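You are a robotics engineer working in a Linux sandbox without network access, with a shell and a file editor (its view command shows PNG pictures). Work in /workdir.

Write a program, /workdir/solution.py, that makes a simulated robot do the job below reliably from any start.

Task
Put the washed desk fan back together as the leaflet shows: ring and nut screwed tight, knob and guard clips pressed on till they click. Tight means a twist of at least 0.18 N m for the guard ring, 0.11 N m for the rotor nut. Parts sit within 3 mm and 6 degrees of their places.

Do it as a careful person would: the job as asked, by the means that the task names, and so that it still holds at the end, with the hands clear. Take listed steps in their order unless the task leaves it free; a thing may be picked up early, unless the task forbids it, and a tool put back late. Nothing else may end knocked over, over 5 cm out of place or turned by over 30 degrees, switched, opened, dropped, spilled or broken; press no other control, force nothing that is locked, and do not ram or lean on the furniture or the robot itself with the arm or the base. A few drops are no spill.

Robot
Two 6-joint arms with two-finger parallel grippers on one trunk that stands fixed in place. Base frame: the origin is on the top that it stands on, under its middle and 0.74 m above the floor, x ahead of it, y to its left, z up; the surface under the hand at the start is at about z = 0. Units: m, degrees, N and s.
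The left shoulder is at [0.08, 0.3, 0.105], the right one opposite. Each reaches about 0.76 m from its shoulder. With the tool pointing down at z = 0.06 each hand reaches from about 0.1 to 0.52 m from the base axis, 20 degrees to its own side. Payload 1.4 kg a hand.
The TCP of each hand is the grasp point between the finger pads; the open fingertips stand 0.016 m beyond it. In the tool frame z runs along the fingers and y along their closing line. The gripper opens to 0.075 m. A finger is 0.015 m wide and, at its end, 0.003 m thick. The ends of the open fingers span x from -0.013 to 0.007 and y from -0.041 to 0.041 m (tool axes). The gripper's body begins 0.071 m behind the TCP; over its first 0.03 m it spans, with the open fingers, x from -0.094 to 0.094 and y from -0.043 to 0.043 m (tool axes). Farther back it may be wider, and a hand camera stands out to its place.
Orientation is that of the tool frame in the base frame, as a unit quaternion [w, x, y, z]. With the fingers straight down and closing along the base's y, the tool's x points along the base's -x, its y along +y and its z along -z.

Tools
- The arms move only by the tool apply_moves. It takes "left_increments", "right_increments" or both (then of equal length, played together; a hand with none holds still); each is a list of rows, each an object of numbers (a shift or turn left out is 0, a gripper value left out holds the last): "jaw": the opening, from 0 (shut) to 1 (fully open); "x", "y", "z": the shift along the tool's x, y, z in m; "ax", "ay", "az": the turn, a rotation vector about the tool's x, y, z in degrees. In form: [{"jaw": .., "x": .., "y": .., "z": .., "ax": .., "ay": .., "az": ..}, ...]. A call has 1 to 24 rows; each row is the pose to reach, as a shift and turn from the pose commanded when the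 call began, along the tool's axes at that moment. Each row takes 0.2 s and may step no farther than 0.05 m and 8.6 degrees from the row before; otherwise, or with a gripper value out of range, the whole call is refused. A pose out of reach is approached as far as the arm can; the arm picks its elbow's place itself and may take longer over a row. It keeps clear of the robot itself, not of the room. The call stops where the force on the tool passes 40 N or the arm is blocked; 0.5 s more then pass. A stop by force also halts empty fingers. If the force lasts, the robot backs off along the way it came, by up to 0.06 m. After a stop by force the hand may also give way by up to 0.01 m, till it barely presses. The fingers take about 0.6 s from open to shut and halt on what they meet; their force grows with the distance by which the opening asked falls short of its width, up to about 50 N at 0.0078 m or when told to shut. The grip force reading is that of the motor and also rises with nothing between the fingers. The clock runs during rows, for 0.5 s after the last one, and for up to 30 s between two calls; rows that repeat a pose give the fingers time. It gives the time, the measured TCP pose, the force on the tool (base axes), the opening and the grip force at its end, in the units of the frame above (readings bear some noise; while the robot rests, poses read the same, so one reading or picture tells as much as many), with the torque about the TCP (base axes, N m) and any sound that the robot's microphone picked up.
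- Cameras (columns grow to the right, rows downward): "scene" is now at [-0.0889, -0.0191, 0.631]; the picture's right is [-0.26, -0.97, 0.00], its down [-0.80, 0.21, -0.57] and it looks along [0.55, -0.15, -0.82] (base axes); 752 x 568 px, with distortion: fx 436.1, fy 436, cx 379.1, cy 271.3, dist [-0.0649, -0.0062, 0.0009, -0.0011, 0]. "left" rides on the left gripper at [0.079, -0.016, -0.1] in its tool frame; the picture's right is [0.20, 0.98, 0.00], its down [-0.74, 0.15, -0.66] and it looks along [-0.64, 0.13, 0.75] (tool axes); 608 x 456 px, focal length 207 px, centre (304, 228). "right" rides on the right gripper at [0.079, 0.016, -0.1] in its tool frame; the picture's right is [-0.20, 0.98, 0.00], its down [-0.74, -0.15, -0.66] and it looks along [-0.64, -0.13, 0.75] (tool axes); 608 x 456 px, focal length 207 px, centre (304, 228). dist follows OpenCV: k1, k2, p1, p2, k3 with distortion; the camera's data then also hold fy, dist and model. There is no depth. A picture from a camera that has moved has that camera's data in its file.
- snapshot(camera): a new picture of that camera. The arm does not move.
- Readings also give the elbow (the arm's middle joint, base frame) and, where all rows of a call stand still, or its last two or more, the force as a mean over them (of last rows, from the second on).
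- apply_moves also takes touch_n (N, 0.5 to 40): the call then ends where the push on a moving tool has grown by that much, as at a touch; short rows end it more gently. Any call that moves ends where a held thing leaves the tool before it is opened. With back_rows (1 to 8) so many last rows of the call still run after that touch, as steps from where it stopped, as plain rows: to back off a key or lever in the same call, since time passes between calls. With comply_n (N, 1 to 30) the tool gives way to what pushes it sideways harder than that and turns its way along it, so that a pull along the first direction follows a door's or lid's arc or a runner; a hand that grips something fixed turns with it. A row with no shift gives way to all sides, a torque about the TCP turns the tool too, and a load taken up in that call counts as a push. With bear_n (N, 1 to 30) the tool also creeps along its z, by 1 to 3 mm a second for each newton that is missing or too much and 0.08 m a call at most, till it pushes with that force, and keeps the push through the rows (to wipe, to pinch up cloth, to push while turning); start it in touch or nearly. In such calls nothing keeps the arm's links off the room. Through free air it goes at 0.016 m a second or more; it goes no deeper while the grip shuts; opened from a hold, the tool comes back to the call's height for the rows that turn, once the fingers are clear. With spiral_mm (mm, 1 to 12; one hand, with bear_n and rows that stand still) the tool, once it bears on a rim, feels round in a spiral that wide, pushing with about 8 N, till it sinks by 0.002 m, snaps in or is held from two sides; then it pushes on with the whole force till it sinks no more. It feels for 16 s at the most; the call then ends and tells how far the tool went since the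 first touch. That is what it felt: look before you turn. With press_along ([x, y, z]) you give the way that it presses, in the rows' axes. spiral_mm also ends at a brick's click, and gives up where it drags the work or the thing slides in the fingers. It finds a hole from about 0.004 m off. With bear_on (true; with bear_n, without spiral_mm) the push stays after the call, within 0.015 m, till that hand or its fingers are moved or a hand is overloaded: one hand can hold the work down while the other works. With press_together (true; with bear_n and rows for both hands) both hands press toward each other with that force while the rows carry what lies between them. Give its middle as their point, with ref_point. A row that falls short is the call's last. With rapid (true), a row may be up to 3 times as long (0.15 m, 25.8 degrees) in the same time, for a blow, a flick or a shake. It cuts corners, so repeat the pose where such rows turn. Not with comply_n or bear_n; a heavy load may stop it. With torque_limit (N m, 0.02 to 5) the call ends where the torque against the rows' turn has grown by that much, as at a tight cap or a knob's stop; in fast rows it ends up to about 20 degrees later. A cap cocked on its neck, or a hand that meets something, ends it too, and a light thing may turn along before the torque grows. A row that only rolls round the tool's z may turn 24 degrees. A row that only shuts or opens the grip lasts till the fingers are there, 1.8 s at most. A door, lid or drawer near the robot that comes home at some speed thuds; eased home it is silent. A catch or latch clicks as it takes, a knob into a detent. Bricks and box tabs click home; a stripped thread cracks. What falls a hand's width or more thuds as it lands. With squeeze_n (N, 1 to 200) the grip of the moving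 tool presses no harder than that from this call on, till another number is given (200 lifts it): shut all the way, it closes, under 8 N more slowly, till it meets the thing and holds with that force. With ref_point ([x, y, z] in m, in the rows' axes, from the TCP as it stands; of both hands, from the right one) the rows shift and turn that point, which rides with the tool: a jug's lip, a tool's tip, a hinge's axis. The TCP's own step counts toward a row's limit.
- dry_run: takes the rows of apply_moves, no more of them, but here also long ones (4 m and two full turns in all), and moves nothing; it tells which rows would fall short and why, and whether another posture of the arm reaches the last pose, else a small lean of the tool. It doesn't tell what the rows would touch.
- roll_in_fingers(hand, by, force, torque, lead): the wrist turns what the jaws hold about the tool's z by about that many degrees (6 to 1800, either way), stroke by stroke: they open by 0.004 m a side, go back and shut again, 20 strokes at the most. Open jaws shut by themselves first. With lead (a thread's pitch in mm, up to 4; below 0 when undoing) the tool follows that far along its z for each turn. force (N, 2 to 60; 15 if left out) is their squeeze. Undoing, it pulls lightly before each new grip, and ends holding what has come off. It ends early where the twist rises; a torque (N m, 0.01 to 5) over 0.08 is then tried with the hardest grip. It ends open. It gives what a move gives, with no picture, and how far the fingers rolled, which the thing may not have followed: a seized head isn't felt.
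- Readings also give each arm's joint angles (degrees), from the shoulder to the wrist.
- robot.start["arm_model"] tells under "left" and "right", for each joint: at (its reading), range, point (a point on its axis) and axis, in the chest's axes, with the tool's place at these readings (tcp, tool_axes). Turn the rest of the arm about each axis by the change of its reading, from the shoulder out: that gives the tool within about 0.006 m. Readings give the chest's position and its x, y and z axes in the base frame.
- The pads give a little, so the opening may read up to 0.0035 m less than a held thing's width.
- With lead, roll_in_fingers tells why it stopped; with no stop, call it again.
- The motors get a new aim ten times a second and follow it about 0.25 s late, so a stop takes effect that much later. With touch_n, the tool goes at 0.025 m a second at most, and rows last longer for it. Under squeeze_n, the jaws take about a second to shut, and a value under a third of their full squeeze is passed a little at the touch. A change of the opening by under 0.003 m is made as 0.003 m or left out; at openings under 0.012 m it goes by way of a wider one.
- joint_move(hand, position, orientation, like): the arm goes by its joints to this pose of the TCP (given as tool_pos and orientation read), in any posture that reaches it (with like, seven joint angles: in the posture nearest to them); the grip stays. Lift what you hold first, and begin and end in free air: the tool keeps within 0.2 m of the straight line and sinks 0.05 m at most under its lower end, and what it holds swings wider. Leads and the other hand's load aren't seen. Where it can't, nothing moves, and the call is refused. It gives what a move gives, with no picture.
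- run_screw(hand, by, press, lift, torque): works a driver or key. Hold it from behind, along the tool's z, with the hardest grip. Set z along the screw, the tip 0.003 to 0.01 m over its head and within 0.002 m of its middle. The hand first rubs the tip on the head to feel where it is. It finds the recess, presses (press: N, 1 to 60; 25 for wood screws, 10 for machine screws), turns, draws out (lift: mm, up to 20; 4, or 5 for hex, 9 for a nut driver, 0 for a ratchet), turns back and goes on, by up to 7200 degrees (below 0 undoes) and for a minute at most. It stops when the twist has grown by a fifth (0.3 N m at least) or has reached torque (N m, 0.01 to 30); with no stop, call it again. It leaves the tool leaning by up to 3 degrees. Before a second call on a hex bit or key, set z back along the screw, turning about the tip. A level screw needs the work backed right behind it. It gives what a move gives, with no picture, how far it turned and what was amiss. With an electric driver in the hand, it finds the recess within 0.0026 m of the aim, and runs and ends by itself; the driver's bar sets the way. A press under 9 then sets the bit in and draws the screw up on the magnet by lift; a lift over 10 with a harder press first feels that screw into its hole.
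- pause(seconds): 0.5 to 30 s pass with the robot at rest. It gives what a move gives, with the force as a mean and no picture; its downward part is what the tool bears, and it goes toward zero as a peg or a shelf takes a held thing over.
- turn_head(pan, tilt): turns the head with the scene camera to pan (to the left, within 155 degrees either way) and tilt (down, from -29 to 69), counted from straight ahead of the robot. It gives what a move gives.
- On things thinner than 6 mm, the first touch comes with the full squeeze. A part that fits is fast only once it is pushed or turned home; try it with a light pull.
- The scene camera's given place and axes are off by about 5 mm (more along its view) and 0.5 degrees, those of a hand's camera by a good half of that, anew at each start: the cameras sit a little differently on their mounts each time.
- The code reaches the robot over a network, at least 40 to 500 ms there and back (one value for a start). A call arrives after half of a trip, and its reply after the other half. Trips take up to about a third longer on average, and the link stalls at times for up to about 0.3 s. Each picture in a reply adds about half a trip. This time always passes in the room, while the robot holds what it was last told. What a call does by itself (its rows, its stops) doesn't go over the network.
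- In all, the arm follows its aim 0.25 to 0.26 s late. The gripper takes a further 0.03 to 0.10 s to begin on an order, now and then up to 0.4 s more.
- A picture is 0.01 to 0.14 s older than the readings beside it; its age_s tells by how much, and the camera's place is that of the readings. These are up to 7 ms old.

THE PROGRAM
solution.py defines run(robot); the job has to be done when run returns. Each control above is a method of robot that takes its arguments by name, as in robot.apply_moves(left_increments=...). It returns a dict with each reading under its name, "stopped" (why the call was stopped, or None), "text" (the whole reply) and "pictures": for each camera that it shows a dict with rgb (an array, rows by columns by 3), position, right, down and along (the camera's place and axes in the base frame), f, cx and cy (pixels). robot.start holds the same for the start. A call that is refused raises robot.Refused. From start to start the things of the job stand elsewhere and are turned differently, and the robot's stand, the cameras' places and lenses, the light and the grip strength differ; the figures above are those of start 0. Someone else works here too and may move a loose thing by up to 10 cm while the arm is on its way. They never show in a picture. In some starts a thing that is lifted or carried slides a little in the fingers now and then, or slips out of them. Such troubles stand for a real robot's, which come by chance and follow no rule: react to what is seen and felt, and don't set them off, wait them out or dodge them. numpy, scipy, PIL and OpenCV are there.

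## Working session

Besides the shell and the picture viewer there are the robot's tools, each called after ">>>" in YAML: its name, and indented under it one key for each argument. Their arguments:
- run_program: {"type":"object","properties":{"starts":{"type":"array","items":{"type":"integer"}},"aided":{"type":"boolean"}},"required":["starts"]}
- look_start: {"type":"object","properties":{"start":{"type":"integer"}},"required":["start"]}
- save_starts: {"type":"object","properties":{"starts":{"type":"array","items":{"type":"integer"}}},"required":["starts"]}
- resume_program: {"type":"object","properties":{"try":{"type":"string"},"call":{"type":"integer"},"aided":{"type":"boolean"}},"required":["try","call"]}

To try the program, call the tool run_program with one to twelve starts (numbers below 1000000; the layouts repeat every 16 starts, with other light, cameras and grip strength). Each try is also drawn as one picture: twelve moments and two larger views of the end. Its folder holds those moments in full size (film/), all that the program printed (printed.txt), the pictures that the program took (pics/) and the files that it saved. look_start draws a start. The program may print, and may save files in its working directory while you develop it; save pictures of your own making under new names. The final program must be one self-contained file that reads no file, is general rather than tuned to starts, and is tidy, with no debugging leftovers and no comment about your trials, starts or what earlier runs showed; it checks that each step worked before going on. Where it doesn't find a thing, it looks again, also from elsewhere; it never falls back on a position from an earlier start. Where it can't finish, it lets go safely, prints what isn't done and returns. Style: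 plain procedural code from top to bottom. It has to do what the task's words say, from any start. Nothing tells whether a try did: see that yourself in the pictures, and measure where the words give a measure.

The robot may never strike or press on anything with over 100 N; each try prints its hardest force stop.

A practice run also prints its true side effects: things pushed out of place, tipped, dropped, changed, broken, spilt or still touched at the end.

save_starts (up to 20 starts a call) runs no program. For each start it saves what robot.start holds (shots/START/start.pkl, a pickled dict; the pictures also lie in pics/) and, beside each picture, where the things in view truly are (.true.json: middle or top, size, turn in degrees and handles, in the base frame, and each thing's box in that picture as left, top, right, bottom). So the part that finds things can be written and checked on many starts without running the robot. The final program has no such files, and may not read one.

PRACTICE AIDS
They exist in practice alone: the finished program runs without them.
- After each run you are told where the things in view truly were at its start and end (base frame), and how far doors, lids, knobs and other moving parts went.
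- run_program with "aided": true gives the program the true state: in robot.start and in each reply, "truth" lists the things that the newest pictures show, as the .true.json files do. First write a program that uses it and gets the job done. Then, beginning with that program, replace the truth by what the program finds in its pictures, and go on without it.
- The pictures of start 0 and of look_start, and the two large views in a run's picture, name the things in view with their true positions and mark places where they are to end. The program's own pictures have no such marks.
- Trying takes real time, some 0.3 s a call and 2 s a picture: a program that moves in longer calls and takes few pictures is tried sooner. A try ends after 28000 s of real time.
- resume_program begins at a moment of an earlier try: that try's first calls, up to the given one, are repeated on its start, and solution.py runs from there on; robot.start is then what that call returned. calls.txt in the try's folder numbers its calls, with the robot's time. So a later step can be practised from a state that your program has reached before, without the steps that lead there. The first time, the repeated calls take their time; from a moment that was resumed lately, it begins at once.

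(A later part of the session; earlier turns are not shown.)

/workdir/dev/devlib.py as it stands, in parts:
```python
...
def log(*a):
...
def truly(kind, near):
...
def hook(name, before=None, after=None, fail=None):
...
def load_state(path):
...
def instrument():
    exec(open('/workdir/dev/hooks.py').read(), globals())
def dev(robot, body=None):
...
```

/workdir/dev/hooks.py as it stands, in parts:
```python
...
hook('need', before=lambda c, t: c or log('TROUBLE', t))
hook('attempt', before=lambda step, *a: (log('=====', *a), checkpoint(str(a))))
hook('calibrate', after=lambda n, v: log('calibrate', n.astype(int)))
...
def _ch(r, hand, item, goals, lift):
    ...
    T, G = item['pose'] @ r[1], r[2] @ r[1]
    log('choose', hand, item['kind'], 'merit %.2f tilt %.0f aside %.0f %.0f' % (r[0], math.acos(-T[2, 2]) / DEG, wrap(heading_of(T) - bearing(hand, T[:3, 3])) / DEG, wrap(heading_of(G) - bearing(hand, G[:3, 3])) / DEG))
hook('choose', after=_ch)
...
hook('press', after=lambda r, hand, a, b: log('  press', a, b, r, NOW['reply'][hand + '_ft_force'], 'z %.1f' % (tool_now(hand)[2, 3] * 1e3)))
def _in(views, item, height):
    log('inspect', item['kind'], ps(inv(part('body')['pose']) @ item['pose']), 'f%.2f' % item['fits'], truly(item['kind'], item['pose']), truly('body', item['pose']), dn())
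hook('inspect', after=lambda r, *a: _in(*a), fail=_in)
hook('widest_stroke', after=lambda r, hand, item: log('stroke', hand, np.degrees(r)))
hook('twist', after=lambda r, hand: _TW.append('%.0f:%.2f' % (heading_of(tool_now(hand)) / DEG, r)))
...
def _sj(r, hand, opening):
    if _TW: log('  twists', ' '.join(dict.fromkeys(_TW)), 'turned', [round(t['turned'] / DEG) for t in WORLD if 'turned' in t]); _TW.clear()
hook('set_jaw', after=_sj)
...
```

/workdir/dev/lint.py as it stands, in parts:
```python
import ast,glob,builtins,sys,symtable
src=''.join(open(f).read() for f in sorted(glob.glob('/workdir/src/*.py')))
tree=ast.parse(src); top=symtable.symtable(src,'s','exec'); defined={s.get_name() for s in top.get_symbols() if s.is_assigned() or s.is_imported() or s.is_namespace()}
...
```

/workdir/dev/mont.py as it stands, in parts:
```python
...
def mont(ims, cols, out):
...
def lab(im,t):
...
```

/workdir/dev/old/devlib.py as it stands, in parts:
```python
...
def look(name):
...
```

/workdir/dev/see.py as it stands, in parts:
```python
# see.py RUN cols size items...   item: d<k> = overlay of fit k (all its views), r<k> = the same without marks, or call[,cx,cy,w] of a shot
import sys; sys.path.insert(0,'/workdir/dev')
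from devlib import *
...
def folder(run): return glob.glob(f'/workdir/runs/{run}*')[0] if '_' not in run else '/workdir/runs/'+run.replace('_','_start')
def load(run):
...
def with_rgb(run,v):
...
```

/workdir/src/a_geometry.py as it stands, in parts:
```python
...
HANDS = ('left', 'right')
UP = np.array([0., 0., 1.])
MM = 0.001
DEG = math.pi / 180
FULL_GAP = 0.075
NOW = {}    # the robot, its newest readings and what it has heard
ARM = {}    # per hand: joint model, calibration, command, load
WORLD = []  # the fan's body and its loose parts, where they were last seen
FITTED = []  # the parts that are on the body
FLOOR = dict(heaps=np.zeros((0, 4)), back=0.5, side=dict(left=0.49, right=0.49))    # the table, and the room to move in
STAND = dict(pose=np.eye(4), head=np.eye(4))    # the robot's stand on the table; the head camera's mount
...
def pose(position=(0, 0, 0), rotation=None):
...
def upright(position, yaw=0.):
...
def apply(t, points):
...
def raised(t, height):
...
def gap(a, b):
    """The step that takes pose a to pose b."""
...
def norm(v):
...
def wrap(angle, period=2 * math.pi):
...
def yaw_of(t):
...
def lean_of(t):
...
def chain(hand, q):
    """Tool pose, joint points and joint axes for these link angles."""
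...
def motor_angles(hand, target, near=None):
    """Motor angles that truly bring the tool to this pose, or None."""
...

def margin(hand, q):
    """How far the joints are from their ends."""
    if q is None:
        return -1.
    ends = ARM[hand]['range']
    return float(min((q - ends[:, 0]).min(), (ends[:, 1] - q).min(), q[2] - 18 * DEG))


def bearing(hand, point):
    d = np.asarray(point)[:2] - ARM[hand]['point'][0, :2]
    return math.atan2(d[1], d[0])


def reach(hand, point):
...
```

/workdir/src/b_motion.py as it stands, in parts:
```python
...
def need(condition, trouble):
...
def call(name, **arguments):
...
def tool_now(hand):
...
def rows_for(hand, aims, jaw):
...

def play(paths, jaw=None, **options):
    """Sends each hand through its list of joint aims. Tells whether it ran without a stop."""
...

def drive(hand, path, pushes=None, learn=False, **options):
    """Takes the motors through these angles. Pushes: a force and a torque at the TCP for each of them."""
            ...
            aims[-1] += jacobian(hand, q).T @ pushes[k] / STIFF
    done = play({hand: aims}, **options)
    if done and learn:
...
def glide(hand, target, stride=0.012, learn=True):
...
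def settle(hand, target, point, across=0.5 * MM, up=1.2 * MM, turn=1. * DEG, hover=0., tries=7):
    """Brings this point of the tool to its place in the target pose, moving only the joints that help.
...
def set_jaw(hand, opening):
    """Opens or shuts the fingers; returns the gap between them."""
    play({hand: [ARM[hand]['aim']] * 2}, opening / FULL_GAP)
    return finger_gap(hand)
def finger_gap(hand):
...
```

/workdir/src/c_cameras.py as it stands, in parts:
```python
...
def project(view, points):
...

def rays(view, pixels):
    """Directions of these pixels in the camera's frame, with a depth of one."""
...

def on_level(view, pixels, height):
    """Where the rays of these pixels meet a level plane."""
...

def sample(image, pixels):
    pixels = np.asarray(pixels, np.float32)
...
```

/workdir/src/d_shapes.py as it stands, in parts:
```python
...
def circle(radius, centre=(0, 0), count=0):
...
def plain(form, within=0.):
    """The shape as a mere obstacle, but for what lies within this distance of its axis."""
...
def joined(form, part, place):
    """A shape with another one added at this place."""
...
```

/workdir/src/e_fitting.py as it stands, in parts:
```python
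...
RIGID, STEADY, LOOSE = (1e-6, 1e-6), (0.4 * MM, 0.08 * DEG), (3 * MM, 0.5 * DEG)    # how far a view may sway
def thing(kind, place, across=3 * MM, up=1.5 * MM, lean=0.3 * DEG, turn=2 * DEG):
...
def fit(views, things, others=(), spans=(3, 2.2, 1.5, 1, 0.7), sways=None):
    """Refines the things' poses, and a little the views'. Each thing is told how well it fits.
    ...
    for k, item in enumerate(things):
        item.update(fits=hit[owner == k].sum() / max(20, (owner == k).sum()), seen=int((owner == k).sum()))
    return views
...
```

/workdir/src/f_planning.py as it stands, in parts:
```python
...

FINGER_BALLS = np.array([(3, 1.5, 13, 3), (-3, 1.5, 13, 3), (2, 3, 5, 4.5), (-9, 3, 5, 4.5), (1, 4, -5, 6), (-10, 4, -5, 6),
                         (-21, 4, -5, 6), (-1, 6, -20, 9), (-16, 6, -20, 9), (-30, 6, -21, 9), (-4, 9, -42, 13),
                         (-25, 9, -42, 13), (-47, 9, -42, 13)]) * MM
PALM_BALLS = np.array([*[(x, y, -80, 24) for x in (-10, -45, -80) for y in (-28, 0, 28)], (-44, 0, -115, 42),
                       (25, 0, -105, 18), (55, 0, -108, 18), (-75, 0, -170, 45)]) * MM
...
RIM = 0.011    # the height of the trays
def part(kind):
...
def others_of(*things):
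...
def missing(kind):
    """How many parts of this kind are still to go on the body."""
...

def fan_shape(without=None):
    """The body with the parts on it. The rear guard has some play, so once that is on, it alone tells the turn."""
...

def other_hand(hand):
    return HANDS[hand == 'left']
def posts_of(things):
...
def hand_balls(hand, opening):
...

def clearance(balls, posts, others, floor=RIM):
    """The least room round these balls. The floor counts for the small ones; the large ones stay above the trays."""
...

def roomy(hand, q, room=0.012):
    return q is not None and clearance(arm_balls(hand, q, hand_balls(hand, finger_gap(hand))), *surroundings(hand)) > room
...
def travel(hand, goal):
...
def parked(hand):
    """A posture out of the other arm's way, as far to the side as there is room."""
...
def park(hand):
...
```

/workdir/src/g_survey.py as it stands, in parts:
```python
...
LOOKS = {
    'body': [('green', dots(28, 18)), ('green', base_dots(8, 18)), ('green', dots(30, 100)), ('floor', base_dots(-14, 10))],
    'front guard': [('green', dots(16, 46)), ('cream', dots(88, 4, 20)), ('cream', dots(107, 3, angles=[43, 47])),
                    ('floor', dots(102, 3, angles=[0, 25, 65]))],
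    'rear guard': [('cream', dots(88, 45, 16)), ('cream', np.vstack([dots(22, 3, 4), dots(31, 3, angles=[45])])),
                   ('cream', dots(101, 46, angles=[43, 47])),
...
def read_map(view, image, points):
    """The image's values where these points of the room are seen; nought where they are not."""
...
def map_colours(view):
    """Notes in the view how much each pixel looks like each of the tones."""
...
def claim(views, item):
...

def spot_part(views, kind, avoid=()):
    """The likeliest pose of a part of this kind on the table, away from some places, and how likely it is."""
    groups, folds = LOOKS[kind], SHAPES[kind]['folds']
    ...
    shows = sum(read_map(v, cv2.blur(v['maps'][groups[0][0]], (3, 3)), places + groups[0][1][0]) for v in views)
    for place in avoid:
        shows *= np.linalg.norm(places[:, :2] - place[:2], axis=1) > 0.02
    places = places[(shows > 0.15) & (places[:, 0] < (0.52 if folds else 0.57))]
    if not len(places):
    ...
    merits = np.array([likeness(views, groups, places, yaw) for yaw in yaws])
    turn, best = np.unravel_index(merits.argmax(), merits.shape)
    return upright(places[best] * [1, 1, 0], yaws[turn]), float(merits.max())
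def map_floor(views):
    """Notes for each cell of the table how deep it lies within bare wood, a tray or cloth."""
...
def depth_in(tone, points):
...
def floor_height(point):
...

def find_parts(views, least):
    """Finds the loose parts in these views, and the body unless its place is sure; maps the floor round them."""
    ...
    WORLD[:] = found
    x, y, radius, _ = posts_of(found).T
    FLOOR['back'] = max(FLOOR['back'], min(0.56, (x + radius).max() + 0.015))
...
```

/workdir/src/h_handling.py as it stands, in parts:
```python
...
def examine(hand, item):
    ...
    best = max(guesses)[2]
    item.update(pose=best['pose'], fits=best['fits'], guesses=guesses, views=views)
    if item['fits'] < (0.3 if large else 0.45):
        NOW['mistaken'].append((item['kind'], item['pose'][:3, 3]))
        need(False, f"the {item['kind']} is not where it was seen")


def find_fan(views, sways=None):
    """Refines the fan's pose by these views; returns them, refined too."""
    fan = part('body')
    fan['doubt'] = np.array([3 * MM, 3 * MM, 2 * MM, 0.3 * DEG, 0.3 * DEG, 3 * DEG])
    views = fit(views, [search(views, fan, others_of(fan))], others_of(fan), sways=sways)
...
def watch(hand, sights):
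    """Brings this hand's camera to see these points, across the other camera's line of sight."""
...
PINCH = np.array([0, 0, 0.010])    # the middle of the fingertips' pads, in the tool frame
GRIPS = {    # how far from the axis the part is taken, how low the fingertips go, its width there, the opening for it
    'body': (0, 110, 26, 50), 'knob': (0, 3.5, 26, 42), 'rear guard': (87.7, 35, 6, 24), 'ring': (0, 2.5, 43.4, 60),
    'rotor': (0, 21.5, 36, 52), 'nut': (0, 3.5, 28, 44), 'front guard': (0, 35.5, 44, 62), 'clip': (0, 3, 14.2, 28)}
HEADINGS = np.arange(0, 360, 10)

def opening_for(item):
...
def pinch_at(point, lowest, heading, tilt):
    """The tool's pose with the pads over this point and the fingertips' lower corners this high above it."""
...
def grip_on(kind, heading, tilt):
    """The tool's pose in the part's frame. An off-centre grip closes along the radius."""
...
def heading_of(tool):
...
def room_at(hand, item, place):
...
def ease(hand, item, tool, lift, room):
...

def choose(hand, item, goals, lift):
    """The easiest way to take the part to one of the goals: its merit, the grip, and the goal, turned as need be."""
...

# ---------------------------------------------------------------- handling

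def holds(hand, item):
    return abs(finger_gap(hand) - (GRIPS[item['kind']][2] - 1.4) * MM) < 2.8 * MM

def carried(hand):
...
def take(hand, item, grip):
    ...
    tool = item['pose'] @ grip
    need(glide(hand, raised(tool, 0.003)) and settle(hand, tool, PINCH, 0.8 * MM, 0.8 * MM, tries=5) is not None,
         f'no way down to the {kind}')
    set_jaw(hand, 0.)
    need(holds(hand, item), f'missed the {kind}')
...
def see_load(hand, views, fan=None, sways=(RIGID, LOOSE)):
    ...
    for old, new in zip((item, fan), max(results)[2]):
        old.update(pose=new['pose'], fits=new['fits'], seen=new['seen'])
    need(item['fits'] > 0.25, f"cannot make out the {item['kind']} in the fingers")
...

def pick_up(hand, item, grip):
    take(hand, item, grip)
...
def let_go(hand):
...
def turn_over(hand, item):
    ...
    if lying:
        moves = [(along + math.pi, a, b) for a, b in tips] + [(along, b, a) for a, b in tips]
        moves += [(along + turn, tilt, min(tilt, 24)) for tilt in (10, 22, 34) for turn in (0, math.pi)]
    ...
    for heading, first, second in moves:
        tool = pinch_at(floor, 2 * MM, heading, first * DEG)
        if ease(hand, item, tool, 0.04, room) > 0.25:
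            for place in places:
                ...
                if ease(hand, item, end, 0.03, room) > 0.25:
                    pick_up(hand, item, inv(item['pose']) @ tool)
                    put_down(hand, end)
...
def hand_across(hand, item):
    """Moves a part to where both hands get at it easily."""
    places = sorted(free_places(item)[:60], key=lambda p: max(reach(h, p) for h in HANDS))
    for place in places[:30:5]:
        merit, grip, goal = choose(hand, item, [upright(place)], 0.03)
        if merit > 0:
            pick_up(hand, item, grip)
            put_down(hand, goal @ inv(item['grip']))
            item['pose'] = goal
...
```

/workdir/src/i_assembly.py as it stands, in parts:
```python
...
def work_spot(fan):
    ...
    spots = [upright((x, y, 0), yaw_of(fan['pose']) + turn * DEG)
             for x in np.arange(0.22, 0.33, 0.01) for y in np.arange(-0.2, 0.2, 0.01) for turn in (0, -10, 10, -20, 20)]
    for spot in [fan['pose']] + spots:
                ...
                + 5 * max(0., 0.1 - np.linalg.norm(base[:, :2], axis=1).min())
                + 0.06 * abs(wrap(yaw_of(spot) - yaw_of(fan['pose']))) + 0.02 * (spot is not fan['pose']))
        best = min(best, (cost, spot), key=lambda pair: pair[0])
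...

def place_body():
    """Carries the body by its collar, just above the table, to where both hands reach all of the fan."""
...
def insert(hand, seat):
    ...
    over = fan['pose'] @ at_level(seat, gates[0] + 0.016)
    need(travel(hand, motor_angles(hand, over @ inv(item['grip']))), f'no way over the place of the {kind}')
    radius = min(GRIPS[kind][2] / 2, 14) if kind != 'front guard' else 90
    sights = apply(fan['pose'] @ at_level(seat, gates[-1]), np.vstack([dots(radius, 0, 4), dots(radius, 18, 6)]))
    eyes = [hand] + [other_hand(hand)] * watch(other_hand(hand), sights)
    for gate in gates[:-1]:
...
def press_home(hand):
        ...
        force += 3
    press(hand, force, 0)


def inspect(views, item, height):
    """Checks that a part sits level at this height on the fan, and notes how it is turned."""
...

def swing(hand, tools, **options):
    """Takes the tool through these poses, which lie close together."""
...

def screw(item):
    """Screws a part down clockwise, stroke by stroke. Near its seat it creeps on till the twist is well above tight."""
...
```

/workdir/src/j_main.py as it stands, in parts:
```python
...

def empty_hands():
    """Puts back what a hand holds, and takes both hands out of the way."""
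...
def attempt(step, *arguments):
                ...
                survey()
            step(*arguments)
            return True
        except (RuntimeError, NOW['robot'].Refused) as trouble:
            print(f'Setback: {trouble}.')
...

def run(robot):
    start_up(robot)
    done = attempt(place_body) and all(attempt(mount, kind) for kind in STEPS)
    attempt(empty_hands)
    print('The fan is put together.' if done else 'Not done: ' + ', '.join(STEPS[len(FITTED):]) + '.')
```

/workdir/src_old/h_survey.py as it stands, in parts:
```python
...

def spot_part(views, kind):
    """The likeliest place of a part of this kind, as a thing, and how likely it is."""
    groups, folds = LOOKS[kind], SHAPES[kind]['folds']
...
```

View /workdir/v/a.png

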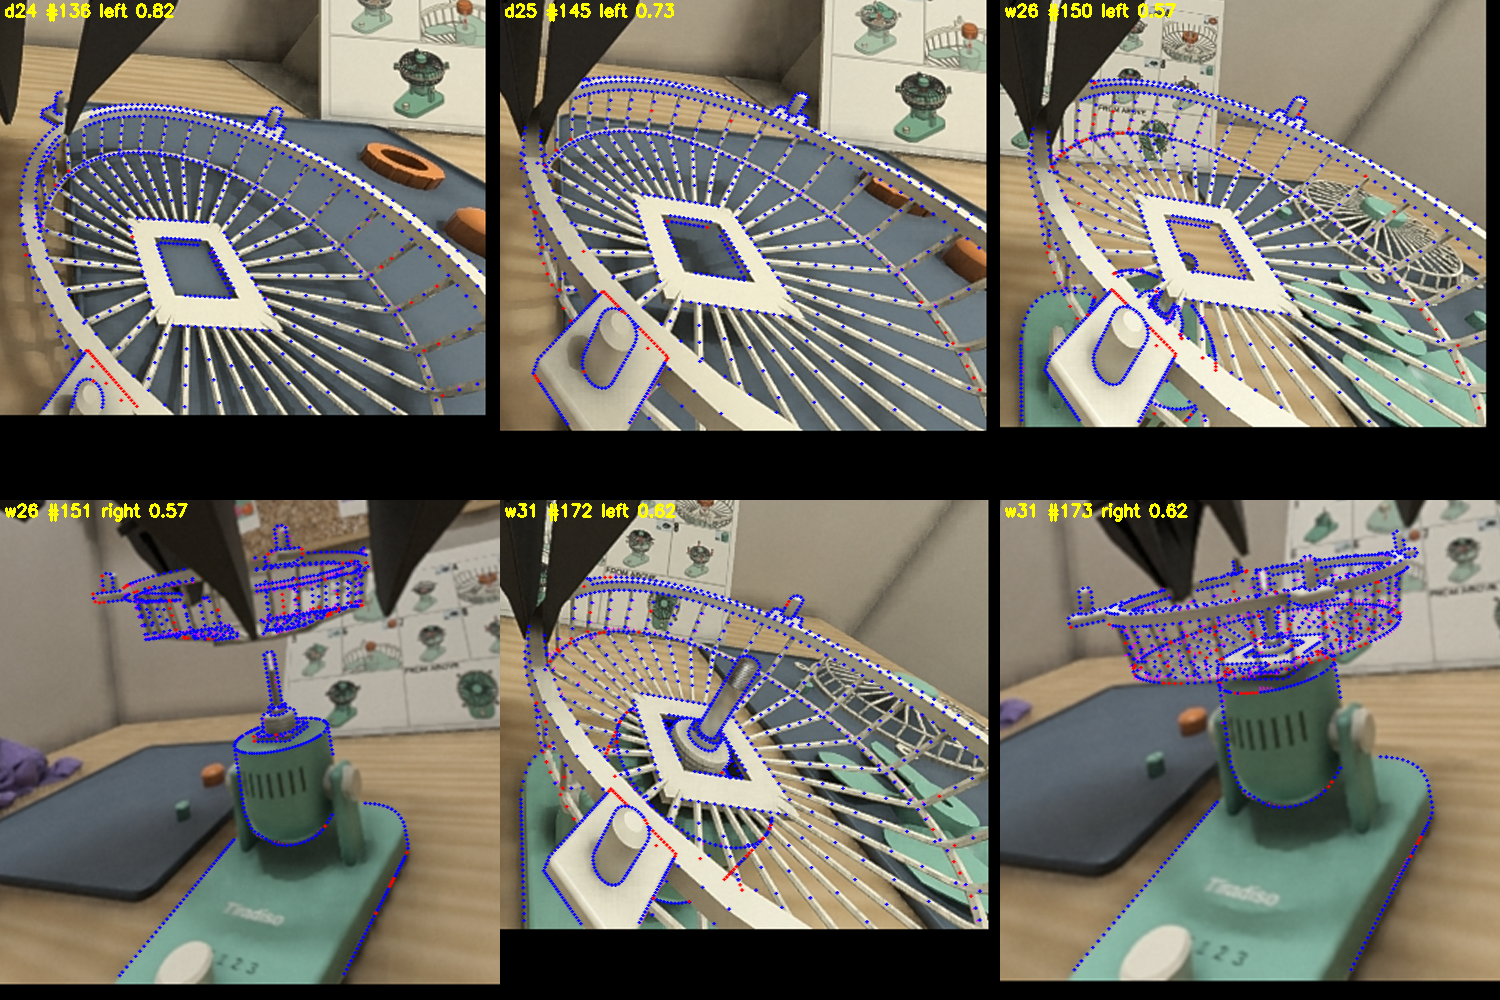

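```bash
cd /workdir && git add -A src dev >/dev/null 2>&1; git commit -qm "first draft" >/dev/null 2>&1; python - <<'EOF'
import re
def sub(f, old, new, count=1):
    p='/workdir/src/'+f; s=open(p).read()
    assert s.count(old)>=1, (f, old[:60])
    open(p,'w').write(s.replace(old,new,count))
def between(f, start, end, new):
    p='/workdir/src/'+f; s=open(p).read()
    i=s.index(start); j=s.index(end,i) if end else len(s)
    open(p,'w').write(s[:i]+new+s[j:])
open('/workdir/dev/ed.py','w').write('''def sub(f, old, new, count=1):
    p='/workdir/src/'+f; s=open(p).read()
    assert s.count(old)>=1, (f, old[:60])
    open(p,'w').write(s.replace(old,new,count))
def between(f, start, end, new):
    p='/workdir/src/'+f; s=open(p).read()
    i=s.index(start); j=s.index(end,i) if end else len(s)
    open(p,'w').write(s[:i]+new+s[j:])
''')
between('a_geometry.py','def margin(','def bearing(','''def margin(hand, q):
    """How far the joints are from their ends, and the hand's camera from the upper arm."""
    if q is None:
        return -1.
    ends, folded = ARM[hand]['range'], 1.
    if q[2] > 110 * DEG:
        tool, points, _ = chain(hand, q)
        apart = np.linalg.norm(np.linspace(points[1], points[2], 7) - apply(tool, ARM[hand]['camera'][:3, 3]), axis=1)
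        folded = (apart - np.array([75, 66, 58, 58, 58, 58, 58]) * MM).min() / 0.08
    return float(min((q - ends[:, 0]).min(), (ends[:, 1] - q).min(), q[2] - 18 * DEG, folded))


''')
sub('a_geometry.py',"FLOOR = dict(heaps=np.zeros((0, 4)), back=0.5, side=dict(left=0.49, right=0.49))    # the table, and the room to move in",
"FLOOR = dict(heaps=np.zeros((0, 4)), rims=np.zeros((0, 4)), back=0.5, side=dict(left=0.49, right=0.49))    # the table")
between('b_motion.py','def play(','def drive(','''def play(hand, aims, jaw=None, **options):
    """Sends a hand through these joint aims. Tells whether it ran without a stop."""
    arm = ARM[hand]
    path = [arm['aim']]
    for q in aims:
        step = gap(chain(hand, path[-1])[0], chain(hand, q)[0])
        path += list(np.linspace(path[-1], q, 2 + int(max(norm(step[:3]) / 0.046, norm(step[3:]) / (7.9 * DEG))))[1:])
    for first in range(1, len(path), 24):
        piece = path[first:first + 24]
        reply = call('apply_moves', **{hand + '_increments': rows_for(hand, piece, jaw)}, **options)
        if reply['stopped'] or 'out of reach' in reply['text']:
            arm['aim'] = arm['q']
            return False
        arm['aim'] = piece[-1]
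    return True


''')
sub('b_motion.py',"play({hand: aims}, **options)","play(hand, aims, **options)")
sub('b_motion.py',"play({hand: [ARM[hand]['aim']] * 2}, opening / FULL_GAP)","play(hand, [ARM[hand]['aim']] * 2, opening / FULL_GAP)")
between('c_cameras.py','def on_level(','def sample(','')
between('c_cameras.py','def rays(','def sample(','')
between('f_planning.py','FINGER_BALLS =','PALM_BALLS','''FINGER_BALLS = np.array([(3.5, 1.5, 13.5, 2.5), (-3.5, 1.5, 13.5, 2.5), (4, 2, 9, 3), (-8, 2, 9.5, 3), (3, 3, 4, 4.5),
                         (-11.5, 3, 4, 4.5), (2, 4, -5, 6), (-8, 4, -5, 6), (-18, 4, -5, 6), (-1, 6, -20, 9), (-16, 6, -20, 9),
                         (-30, 6, -21, 9), (-4, 9, -42, 13), (-25, 9, -42, 13), (-47, 9, -42, 13)]) * MM
''')
between('f_planning.py','def fan_shape(','def other_hand(','''def fan_shape():
    """The body with the parts on it. The rear guard has some play, so once that is on, it alone tells the turn."""
    form = SHAPES['body'] if missing('rear guard') else plain(SHAPES['body'], 0.01)
    for item in FITTED:
        shown = plain(item['shape'], {'knob': 0., 'rotor': 0.01}.get(item['kind'], 1.))
        form = joined(form, dict(plain(shown), solids=[]) if 'turned' in item else shown, item['seat'])
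    return form


''')
between('f_planning.py','def clearance(','def roomy(','''def post_room(balls, posts):
    """How far each ball's middle is from the nearest post."""
    across = np.linalg.norm(balls[:, None, :2] - posts[:, :2], axis=2) - posts[:, 2]
    above = balls[:, 2:3] - posts[:, 3]
    return (np.hypot(np.maximum(across, 0), np.maximum(above, 0)) + np.minimum(np.maximum(across, above), 0)).min(1, initial=1.)


def clearance(balls, posts, others, floor=RIM):
    """The least room round these balls. The floor counts for the small ones; the large ones stay above the trays."""
    x, y, z, radius = balls.T
    to_arm = (np.linalg.norm(balls[:, None, :3] - others[:, :3], axis=2) - others[:, 3]).min(1) - 0.01
    to_leaflet = (FLOOR['back'] - x) * 0.91 + np.minimum(z, 0.4) * 0.42
    to_sides = np.minimum(FLOOR['side']['left'] - y, FLOOR['side']['right'] + y)
    to_floor = z - np.where(radius > 7 * MM, RIM, floor)
    return float((np.minimum.reduce([post_room(balls, posts), to_arm, to_leaflet, to_sides, to_floor]) - radius).min())


''')
sub('g_survey.py','''    for place in avoid:
        shows *= np.linalg.norm(places[:, :2] - place[:2], axis=1) > 0.02
''','')
sub('g_survey.py','''def spot_part(views, kind, avoid=()):
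    """The likeliest pose of a part of this kind on the table, away from some places, and how likely it is."""''','''def spot_part(views, kind):
    """The likeliest pose of a part of this kind on the table, and how likely it is."""''')
sub('g_survey.py','''    turn, best = np.unravel_index(''','''    for mistaken in (place for other, place in NOW['mistaken'] if other == kind):
        merits[:, np.linalg.norm(places[:, :2] - mistaken[:2], axis=1) < 0.025] *= 0.7
    turn, best = np.unravel_index(''')
between('g_survey.py','def find_parts(','    x, y, radius, _ = posts_of(found).T','''def map_rims(views, item):
    """Notes as posts where a tray's rim passes this part, from close views of it."""
    steps = np.arange(-0.075, 0.075, MM)
    cells = np.stack(np.meshgrid(steps, steps, [0.], indexing='ij'), -1)[:, :, 0] + item['pose'][:3, 3] * [1, 1, 0]
    for view in views:
        map_colours(view)
    claim(views, item)
    tray, wood = (np.array([[read_map(v, v['maps'][tone], cells + UP * z) for z in (0.002, RIM - 0.002)] for v in views])
                  for tone in ('tray', 'wood'))
    area = (tray.min(1).sum(0) > 0.5 + 2 * wood.max(1).sum(0)) & (depth_in('wood', cells) < 0.012)
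    points = cells[ndimage.binary_opening(area, np.ones((7, 7)))][:, :2]
    FLOOR['rims'] = np.zeros((0, 4))
    if len(points):
        sides = ConvexHull(points).equations
        depth = -(cells[..., :2] @ sides[:, :2].T + sides[:, 2]).max(-1)
        rim = cells[(np.abs(depth - 1.5 * MM) < 0.5 * MM) & (np.linalg.norm(cells - item['pose'][:3, 3], axis=-1) < 0.05)]
        bare = ndimage.binary_dilation(wood.max(1).sum(0) > 0.5, iterations=16) | (np.abs(rim_distance(cells)) < 0.012)
        FLOOR['rims'] = np.c_[rim[:, :2], np.full(len(rim), 2 * MM), np.full(len(rim), RIM)]


def find_parts(views, least):
    """Finds the loose parts in these views, and the body unless its place is sure; maps the floor round them."""
    for view in views:
        map_colours(view)
    found = [t for t in WORLD if t['kind'] == 'body' and t['fits'] > 0.3]
    for kind in LOOKS:
        if kind == 'body' and found:
            claim(views, found[0])
            continue
        for _ in range(missing(kind)):
            place, merit = spot_part(views, kind)
            if merit < (0.25 if SHAPES[kind]['folds'] else least):
                break
            found.append(dict(thing(kind, place), fits=0., merit=merit, shape=fan_shape() if kind == 'body' else SHAPES[kind]))
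            claim(views, found[-1])
    map_floor(views)
    for item in found:
        item['pose'][2, 3] = floor_height(item['pose'][:3, 3]) * (item['kind'] != 'body')
    WORLD[:] = found
''')
EOF
cat > dev/t_rims.py <<'EOF'
import sys; sys.path.insert(0,'/workdir/dev')
from see import *
ims=[]
for a in sys.argv[1:]:
    run,ck,k=a.split(':'); S,D,R=load(run); arm={h:dict(ARM[h]) for h in HANDS}; load_state(folder(run)+'/ck_%s.pkl'%ck); ARM.update(arm)
    vs,t,o=D[int(k)]; vs=[with_rgb(run,v) for v in vs]; it=dict(t[0])
    t0=time.time(); map_rims(vs,it); P=FLOOR['rims']; d=np.linalg.norm(P[:,:2]-it['pose'][:2,3],axis=1)
    print(a,it['kind'],len(P),'%.1f'%(d.min(initial=1)*1e3),'%.2fs'%(time.time()-t0))
    for v in vs[:2]:
        c=project(v,it['pose'][:3,3]); s=2.5; M=np.array([[-s,0,200+c[0]*s],[0,-s,200+c[1]*s]]); im=cv2.warpAffine(v['rgb'],M,(400,400),flags=cv2.INTER_CUBIC)
        for p in project(v,P[:,[0,1,3]]) if len(P) else []: cv2.circle(im,tuple((M@[*p,1]).astype(int)),1,(255,0,0),-1)
        ims.append(mont.lab(im,a))
mont.mont(ims,4,'a')
EOF
python - <<'EOF'
import sys; sys.path.insert(0,'/workdir/dev')
from ed import *
sub('g_survey.py',"        bare = ndimage.binary_dilation(wood.max(1).sum(0) > 0.5, iterations=16) | (np.abs(rim_distance(cells)) < 0.012)\n","")
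EOF
ls runs/035_start131/*.pkl; python dev/t_rims.py 035_128:80:6 035_131:86:6 035_131:181:35 035_131:333:66 035_131:557:96 035_131:557:299
```

```text
runs/035_start131/ck_1012.pkl
runs/035_start131/ck_126.pkl
runs/035_start131/ck_181.pkl
runs/035_start131/ck_291.pkl
runs/035_start131/ck_333.pkl
runs/035_start131/ck_522.pkl
runs/035_start131/ck_557.pkl
runs/035_start131/ck_58.pkl
runs/035_start131/ck_86.pkl
runs/035_start131/shots.pkl
035_128:80:6 knob 88 22.0 0.25s
035_131:86:6 knob 95 15.0 0.19s
035_131:181:35 ring 0 1000.0 0.23s
035_131:333:66 nut 0 1000.0 0.20s
035_131:557:96 clip 81 27.0 0.18s
035_131:557:299 clip 0 1000.0 0.19s
```

View /workdir/v/a.png

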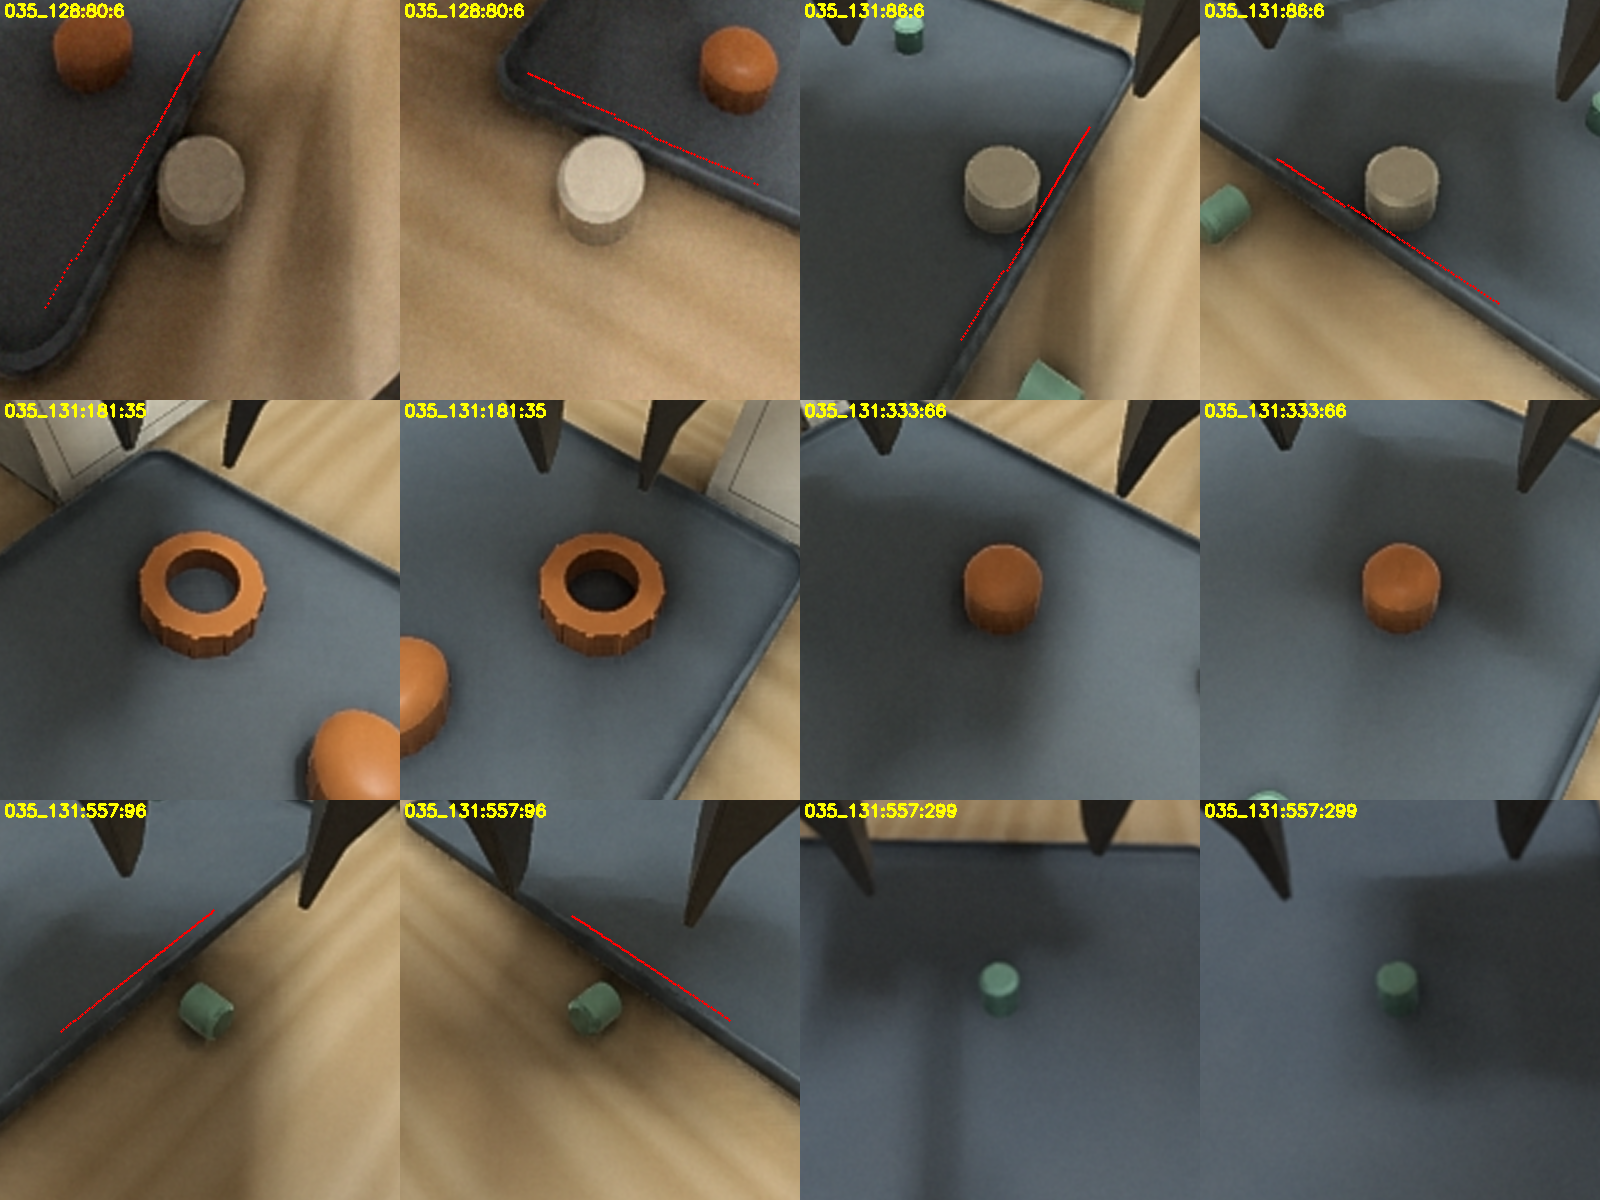

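```bash
cd /workdir && python - <<'EOF'
import sys; sys.path.insert(0,'/workdir/dev')
from ed import *
between('g_survey.py',"        depth = -(cells[..., :2]","def find_parts(",'''        beyond = (cells[..., :2] @ sides[:, :2].T + sides[:, 2]).max(-1)
        near = np.linalg.norm(cells - item['pose'][:3, 3], axis=-1) < 0.05
        rim = cells[(np.abs(beyond - 2.2 * MM) < 0.5 * MM) & near & (depth_in('tray', cells) < 0.018)]
        FLOOR['rims'] = np.c_[rim[:, :2], np.full(len(rim), 2.5 * MM), np.full(len(rim), RIM)]


''')
sub('h_handling.py',"item.update(pose=best['pose'], fits=best['fits'], guesses=guesses, views=views)","item.update(pose=best['pose'], fits=best['fits'])")
sub('h_handling.py','''        need(False, f"the {item['kind']} is not where it was seen")
''','''        need(False, f"the {item['kind']} is not where it was seen")
    map_rims(views, item)
''')
between('h_handling.py',"    'body': (0, 110, 26, 50)","HEADINGS",'''    'body': (0, 110, 26, 50), 'knob': (0, 3.5, 26, 38), 'rear guard': (87.7, 35, 6.5, 24), 'ring': (0, 2.5, 43.4, 56),
    'rotor': (0, 21.5, 36, 52), 'nut': (0, 3.5, 28, 41), 'front guard': (0, 35.5, 44, 62), 'clip': (0, 3, 14.2, 26)}
''')
between('h_handling.py',"def choose(","# ---------------------------------------------------------------- handling",'''def off_rims(hand, item, tool):
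    """Shifts a grip a little if that keeps the closing fingers off a tray's rim. Returns how well, 1 at best, and the pose."""
    balls = np.vstack([hand_balls(hand, opening) for opening in np.linspace(GRIPS[item['kind']][2] * MM, opening_for(item), 3)])
    balls = np.c_[apply(tool, balls[:, :3]), balls[:, 3]]
    balls = balls[balls[:, 2] - balls[:, 3] < RIM + 4 * MM]
    ahead, options = np.cross(tool[:3, 1], UP), []
    for along, up in [(along, up) for up in (0, 2.5, 4.5) for along in (0, 2.5, -2.5)]:
        shift = (along * ahead + up * UP) * MM
        room = (post_room(balls + [*shift, 0], FLOOR['rims']) - balls[:, 3]).min(initial=1.)
        options.append((min(1., (room + 1.5 * MM) / (4.5 * MM)) * (1 - 0.06 * abs(along) - 0.05 * up), -len(options), shift))
        if options[0][0] >= 1:
            break
    merit, _, shift = max(options)
    return merit, pose(shift) @ tool


def pick_ease(hand, item, tool, room):
    """How easily the part is picked up with the tool about here, and the grip for that."""
    merit = ease(hand, item, tool, 0.04, room)
    free, tool = off_rims(hand, item, tool) if merit > 0 else (merit, tool)
    return min(merit, free), inv(item['pose']) @ tool


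def choose(hand, item, goals, lift):
    """The easiest way to take the part to one of the goals: its merit, the grip, and the goal, turned as need be."""
    kind, period = item['kind'], 360 // (item['shape']['folds'] or len(HEADINGS))
    headings = HEADINGS[np.abs(wrap(HEADINGS, 90)) <= 20] if GRIPS[kind][0] else HEADINGS
    rooms = [room_at(hand, item, place) for place in [item['pose'], *goals]]
    best = -1., None, None
    for tilt in sorted(range(-20, 41, 4), key=lambda t: abs(t - 15)):
        if best[0] > 0.95 - 0.004 * abs(tilt - 15):
            break
        tools = [grip_on(kind, a * DEG, tilt * DEG) for a in headings]
        picks, grips = zip(*[pick_ease(hand, item, item['pose'] @ tool, rooms[0]) for tool in tools])
        picks = np.array(picks)
        for goal, room in zip(goals, rooms[1:]) if picks.max() > 0 else ():
            puts = np.array([ease(hand, item, goal @ tool, lift, room) for tool in tools])
            merits = np.where((headings[:, None] - headings) % period == 0,
                              0.8 * np.minimum(picks[:, None], puts) + 0.1 * (picks[:, None] + puts), -1.)
            i, k = np.unravel_index(merits.argmax(), merits.shape)
            merit = merits[i, k] * (1.1 - 0.4 * reach(hand, goal[:3, 3]) - 0.004 * abs(tilt - 15))
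            if min(picks[i], puts[k]) > 0 and merit > best[0]:
                best = merit, grips[i], goal @ upright((0, 0, 0), (headings[k] - headings[i]) * DEG)
    return best


''')
sub('h_handling.py',"return abs(finger_gap(hand) - (GRIPS[item['kind']][2] - 1.4) * MM) < 2.8 * MM","return -3.8 < finger_gap(hand) / MM - GRIPS[item['kind']][2] < 0.8")
sub('h_handling.py','''    need(glide(hand, raised(tool, 0.003)) and settle(hand, tool, PINCH, 0.8 * MM, 0.8 * MM, tries=5) is not None,
         f'no way down to the {kind}')
''','''    need(glide(hand, raised(tool, 0.003)), f'no way down to the {kind}')
    settle(hand, tool, PINCH, 0.8 * MM, 0.8 * MM, tries=5)
''')
sub('h_handling.py',"old.update(pose=new['pose'], fits=new['fits'], seen=new['seen'])","old.update(pose=new['pose'], fits=new['fits'])")
sub('e_fitting.py',"item.update(fits=hit[owner == k].sum() / max(20, (owner == k).sum()), seen=int((owner == k).sum()))","item['fits'] = hit[owner == k].sum() / max(20, (owner == k).sum())")
sub('h_handling.py',"moves = [(along + math.pi, a, b) for a, b in tips] + [(along, b, a) for a, b in tips]","moves = [(along, a, b) for a, b in tips] + [(along + math.pi, b, a) for a, b in tips]")
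sub('h_handling.py','''        tool = pinch_at(floor, 2 * MM, heading, first * DEG)
        if ease(hand, item, tool, 0.04, room) > 0.25:''','''        merit, grip = pick_ease(hand, item, pinch_at(floor, 2 * MM, heading, first * DEG), room)
        if merit > 0.25:''')
sub('h_handling.py',"pick_up(hand, item, inv(item['pose']) @ tool)","pick_up(hand, item, grip)")
sub('h_handling.py','''    places = sorted(free_places(item)[:60], key=lambda p: max(reach(h, p) for h in HANDS))
    for place in places[:30:5]:
''','''    places = free_places(item)
    shared = sorted(places, key=lambda p: max(reach(h, p) for h in HANDS))
    for place in shared[:24:4] + [p for p in places if 0.2 < reach(hand, p) < 0.26][:2]:
''')
sub('h_handling.py',"        if merit > 0:\n            pick_up(hand, item, grip)\n            put_down(hand, goal","        if merit > 0.1:\n            pick_up(hand, item, grip)\n            put_down(hand, goal")

sub('i_assembly.py',"for turn in (0, -10, 10, -20, 20)]","for turn in range(-90, 91, 10)]")
sub('i_assembly.py',"+ 0.06 * abs(wrap(yaw_of(spot)","+ 0.025 * abs(wrap(yaw_of(spot)")
sub('i_assembly.py','''f'no way over the place of the {kind}')
''','''f'no way over the place of the {kind}')
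    carried(hand)
''')
sub('i_assembly.py',"eyes = [hand] + [other_hand(hand)] * watch(other_hand(hand), sights)","eyes = [hand, other_hand(hand) if watch(other_hand(hand), sights) else 'scene']")
between('i_assembly.py','def inspect(','def swing(','''def sits(views, item):
    """Tells whether a part is seen level on its seat, and notes how it is turned."""
    fan = part('body')
    item['pose'] = fan['pose'] @ item['seat']
    views = find_fan(views, [RIGID, LOOSE])
    item['pose'] = fan['pose'] @ item['seat']
    item['doubt'] = np.array([0.7 * MM, 0.7 * MM, 2.5 * MM, 1.5 * DEG, 1.5 * DEG, 2 * DEG])
    fit(views, [item], others_of(item), sways=[RIGID] * 2)
    now = inv(fan['pose']) @ item['pose']
    item['seat'] = upright(item['seat'][:3, 3], yaw_of(now if item['kind'] in ('rear guard', 'rotor') else item['seat']))
    return item['fits'] > 0.25 and abs((now - item['seat'])[2, 3]) < 3 * MM and lean_of(now) < 4 * DEG


def widest_stroke(hand, item):
    """The merit of the best stroke with which this hand can turn the part, its angle, its first heading and the tool's tilt."""
    place = part('body')['pose'] @ item['seat']
    room, strokes = room_at(hand, item, place), [(-9., 0., 0., 0.)]
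    for tilt in np.radians(range(8, 41, 4)):
        count = 0
        for heading in bearing(hand, place[:3, 3]) + np.radians(range(-65, 66, 5)):
            easy = ease(hand, item, pose(place[:3, 3]) @ grip_on(item['kind'], heading, tilt), 0.045, room) > 0.3
            count = count + 1 if easy else 0
            if count > 4:
                strokes.append(((count - 1) * 5 * DEG - 2 * tilt, (count - 1) * 5 * DEG, heading, tilt))
    return max(strokes)


''')
between('i_assembly.py','def screw(','',"""def screw(kind):
    '''Screws a part down clockwise, stroke by stroke. Near its seat it creeps on till the twist stays well above tight.'''
    fan, item = part('body'), next(t for t in FITTED if t['kind'] == kind)
    pitch, tight = THREADS[kind]
    seat, rest = np.array(SEATS[kind][:2]) * MM
    whole = 2 * math.pi * math.ceil((rest - seat) / pitch - 0.5)
    need(all([park(hand) for hand in HANDS]), 'an arm is in the way')
    (_, stroke, first, tilt), hand = max((widest_stroke(hand, item), hand) for hand in HANDS)
    need(stroke > 0, f'no room to turn the {kind}')

    def grip(heading, turned):
        height = rest - (rest - seat) * min(1., turned / whole) + MM
        return pose(apply(fan['pose'], UP * height)) @ grip_on(kind, heading, tilt)

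    def arc(start, end, turned, rate):
        return [grip(h, turned + rate * (start - h)) for h in np.linspace(start, end, 3 + int(abs(end - start) / (8 * DEG)))[1:]]

    heading = first - stroke / 2
    set_jaw(hand, opening_for(item))
    need(travel(hand, motor_angles(hand, raised(grip(heading, item['turned']), 0.045))), f'no way to the {kind}')
    find_fan([look(hand)], [RIGID])
    need(glide(hand, raised(grip(heading, item['turned']), 0.002)), f'no way down to the {kind}')
    excess, wary = 0., 0.
    while excess < FIRM and item['turned'] < 1.5 * whole + math.pi:
        need(swing(hand, arc(heading, first, item['turned'], 0), learn=True), f'the fingers caught on the {kind}')
        settle(hand, grip(first, item['turned']), PINCH, 1 * MM, 1 * MM, 2 * DEG, tries=2)
        set_jaw(hand, 0.)
        need(holds(hand, item), f'missed the {kind}')
        heading, before = first, item['turned'] + heading_of(tool_now(hand))
        while excess < FIRM and heading > first - stroke + DEG:
            to_go = whole - item['turned']
            creep = item['turned'] < wary or -40 * DEG < to_go < 8 * DEG
            step = 2.5 * DEG if creep else min(heading - first + stroke, to_go - 6 * DEG if to_go > 0 else math.pi)
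            tools = arc(heading, heading - step, item['turned'], 1)
            done = swing(hand, tools[-1:]) if creep else swing(hand, tools, torque_limit=0.25)
            heading -= step if done else wrap(heading - heading_of(tool_now(hand)))
            item['turned'] = before - heading - wrap(heading_of(tool_now(hand)) - heading)
            excess = max(0., excess + twist(hand) - max(0.23, tight + 0.09))
            if excess or not done:
                wary = item['turned'] + 12 * DEG
        drive(hand, [ARM[hand]['q']] * 2)
        set_jaw(hand, opening_for(item))
    rise(hand, 0.06)
    need(excess >= FIRM, f'the {kind} does not get tight')
    item['seat'] = at_level(item['seat'], seat)
    need(sits([look(hand)], item), f'the {kind} is not down on its seat')
    del item['turned']
    fan['shape'] = fan_shape()


def mount(kind):
    '''Fetches a part, puts it on the fan and checks it.'''
    fan = part('body')
    need(fan is not None, 'the fan is not found')
    fan['pose'] = upright(fan['pose'][:3, 3] * [1, 1, 0], yaw_of(fan['pose']))
    seat, rest, gates = SEATS[kind]
    hand, goal = fetch(kind, [fan['pose'] @ s for s in seats_for(kind)], (gates[0] - seat + 20) * MM)
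    item, NOW['heard'] = carried(hand), ''
    item['seat'] = at_level(inv(fan['pose']) @ goal, rest * MM)
    eyes = insert(hand, item['seat'])
    clicked = kind in ('knob', 'clip') and press_home(hand)
    let_go(hand)
    need(clicked or sits([look(eye) for eye in eyes], item), f'the {kind} does not sit right')
    if kind in THREADS:
        item['turned'] = 0.
    WORLD[:] = others_of(item)
    FITTED.append(item)
    fan['shape'] = fan_shape()
""".replace("'''",'"""'))
sub('i_assembly.py',"    press(hand, force, 0)\n","    press(hand, force, 0)\n    return True\n")
sub('i_assembly.py',"TAPS = ","FIRM = 0.5    # how much twist beyond that, summed over the last steps, cannot come from the joints' friction\nTAPS = ")
between('j_main.py','STEPS =','def empty_hands','''STEPS = [(place_body, 'body'), (mount, 'knob'), (mount, 'rear guard'), (mount, 'ring'), (screw, 'ring'), (mount, 'rotor'),
         (mount, 'nut'), (screw, 'nut'), (mount, 'front guard')] + 4 * [(mount, 'clip')]


''')
sub('i_assembly.py','''def place_body():''','''def place_body(kind):''')
sub('i_assembly.py','''    fan = part('body')
    need(fan is not None, 'the body is not found')''','''    fan = part(kind)
    need(fan is not None, 'the body is not found')''')
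sub('j_main.py','''            step(*arguments)
''','''            step(*arguments)
            NOW['mistaken'] = []
''')
between('j_main.py','def run(','','''def run(robot):
    start_up(robot)
    steps = list(STEPS)
    while steps and attempt(*steps[0]):
        steps.pop(0)
    attempt(empty_hands)
    print('Not done: ' + ', '.join(f'{step.__name__} {kind}' for step, kind in steps) if steps else 'The fan is put together.')
''')
s=open('dev/hooks.py').read()
s=s.replace('''def _in(views, item, height):''','''def _in(views, item):''').replace("hook('inspect',","hook('sits',").replace("np.degrees(r)","np.degrees(r[1:])")
s=s.replace("for t in WORLD if 'turned' in t","for t in FITTED if 'turned' in t").replace("log('=====', *a)","log('=====', step.__name__, *a)")
s+='''hook('map_rims', after=lambda r, v, item: len(FLOOR['rims']) and log('  rim at %.0f' % (1e3 * np.linalg.norm(FLOOR['rims'][:, :2] - item['pose'][:2, 3], axis=1).min())))
'''
s=s.replace("wrap(heading_of(G) - bearing(hand, G[:3, 3])) / DEG))","wrap(heading_of(G) - bearing(hand, G[:3, 3])) / DEG), 'pinch', apply(r[1], PINCH) * 1e3)")
open('dev/hooks.py','w').write(s)
EOF
python dev/lint.py | grep -v "unused local"; cat > dev/t_plan.py <<'EOF'
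import sys; sys.path.insert(0,'/workdir/dev')
from see import *
import devlib
devlib.instrument(); OUT[0]=sys.stdout
run,ck,k=sys.argv[1:4]; S,D,R=load(run); arm={h:dict(ARM[h]) for h in HANDS}; load_state(folder(run)+'/ck_%s.pkl'%ck)
NOW['reply']=[r for c,n,r in R if c<=int(ck) and 'left_tool_pos' in r][-1]
vs,t,o=D[int(k)]; vs=[with_rgb(run,v) for v in vs]; it=part(t[0]['kind']); it['pose']=t[0]['pose']
devlib.map_rims(vs,it); fan=part('body'); t0=time.time()
for h in HANDS: ARM[h]['q']=parked(h)
for h in HANDS: devlib.choose(h,it,[fan['pose']@s for s in seats_for(it['kind'])],0.03)
print(time.time()-t0)
EOF
python dev/t_plan.py 035_128 80 6; python dev/t_plan.py 035_131 86 6
```

```text
unused {'blade'}
twice set()
2056 lines; longest 144
[80 188]   rim at 18
[80 188] choose left knob merit 0.68 tilt 0 aside 46 68 pinch [-0.02 -0.01 14.  ]
[80 188] choose right knob merit 0.58 tilt 40 aside 63 -29 pinch [-2.19  1.24 16.45]
2.9753081798553467
[86 168]   rim at 19
[86 168] choose left knob merit 0.95 tilt 16 aside 20 -2 pinch [ 0.    0.   10.92]
[86 168] choose right knob merit 0.86 tilt 31 aside -46 2 pinch [ 0.    0.   11.77]
0.9081258773803711
```

```bash
cd /workdir && cat >> dev/hooks.py <<'EOF'
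def _cb(r, hand):
    if r['kind'] == 'body': look('scene'); log('  carried', ps(r['pose']), truly('body', r['pose']), [t['foot_top_z'] for t in TRUTH.get('now', []) if t['name'] == 'desk fan body'])
hook('carried', after=_cb)
EOF
```

```text
(no output)
```

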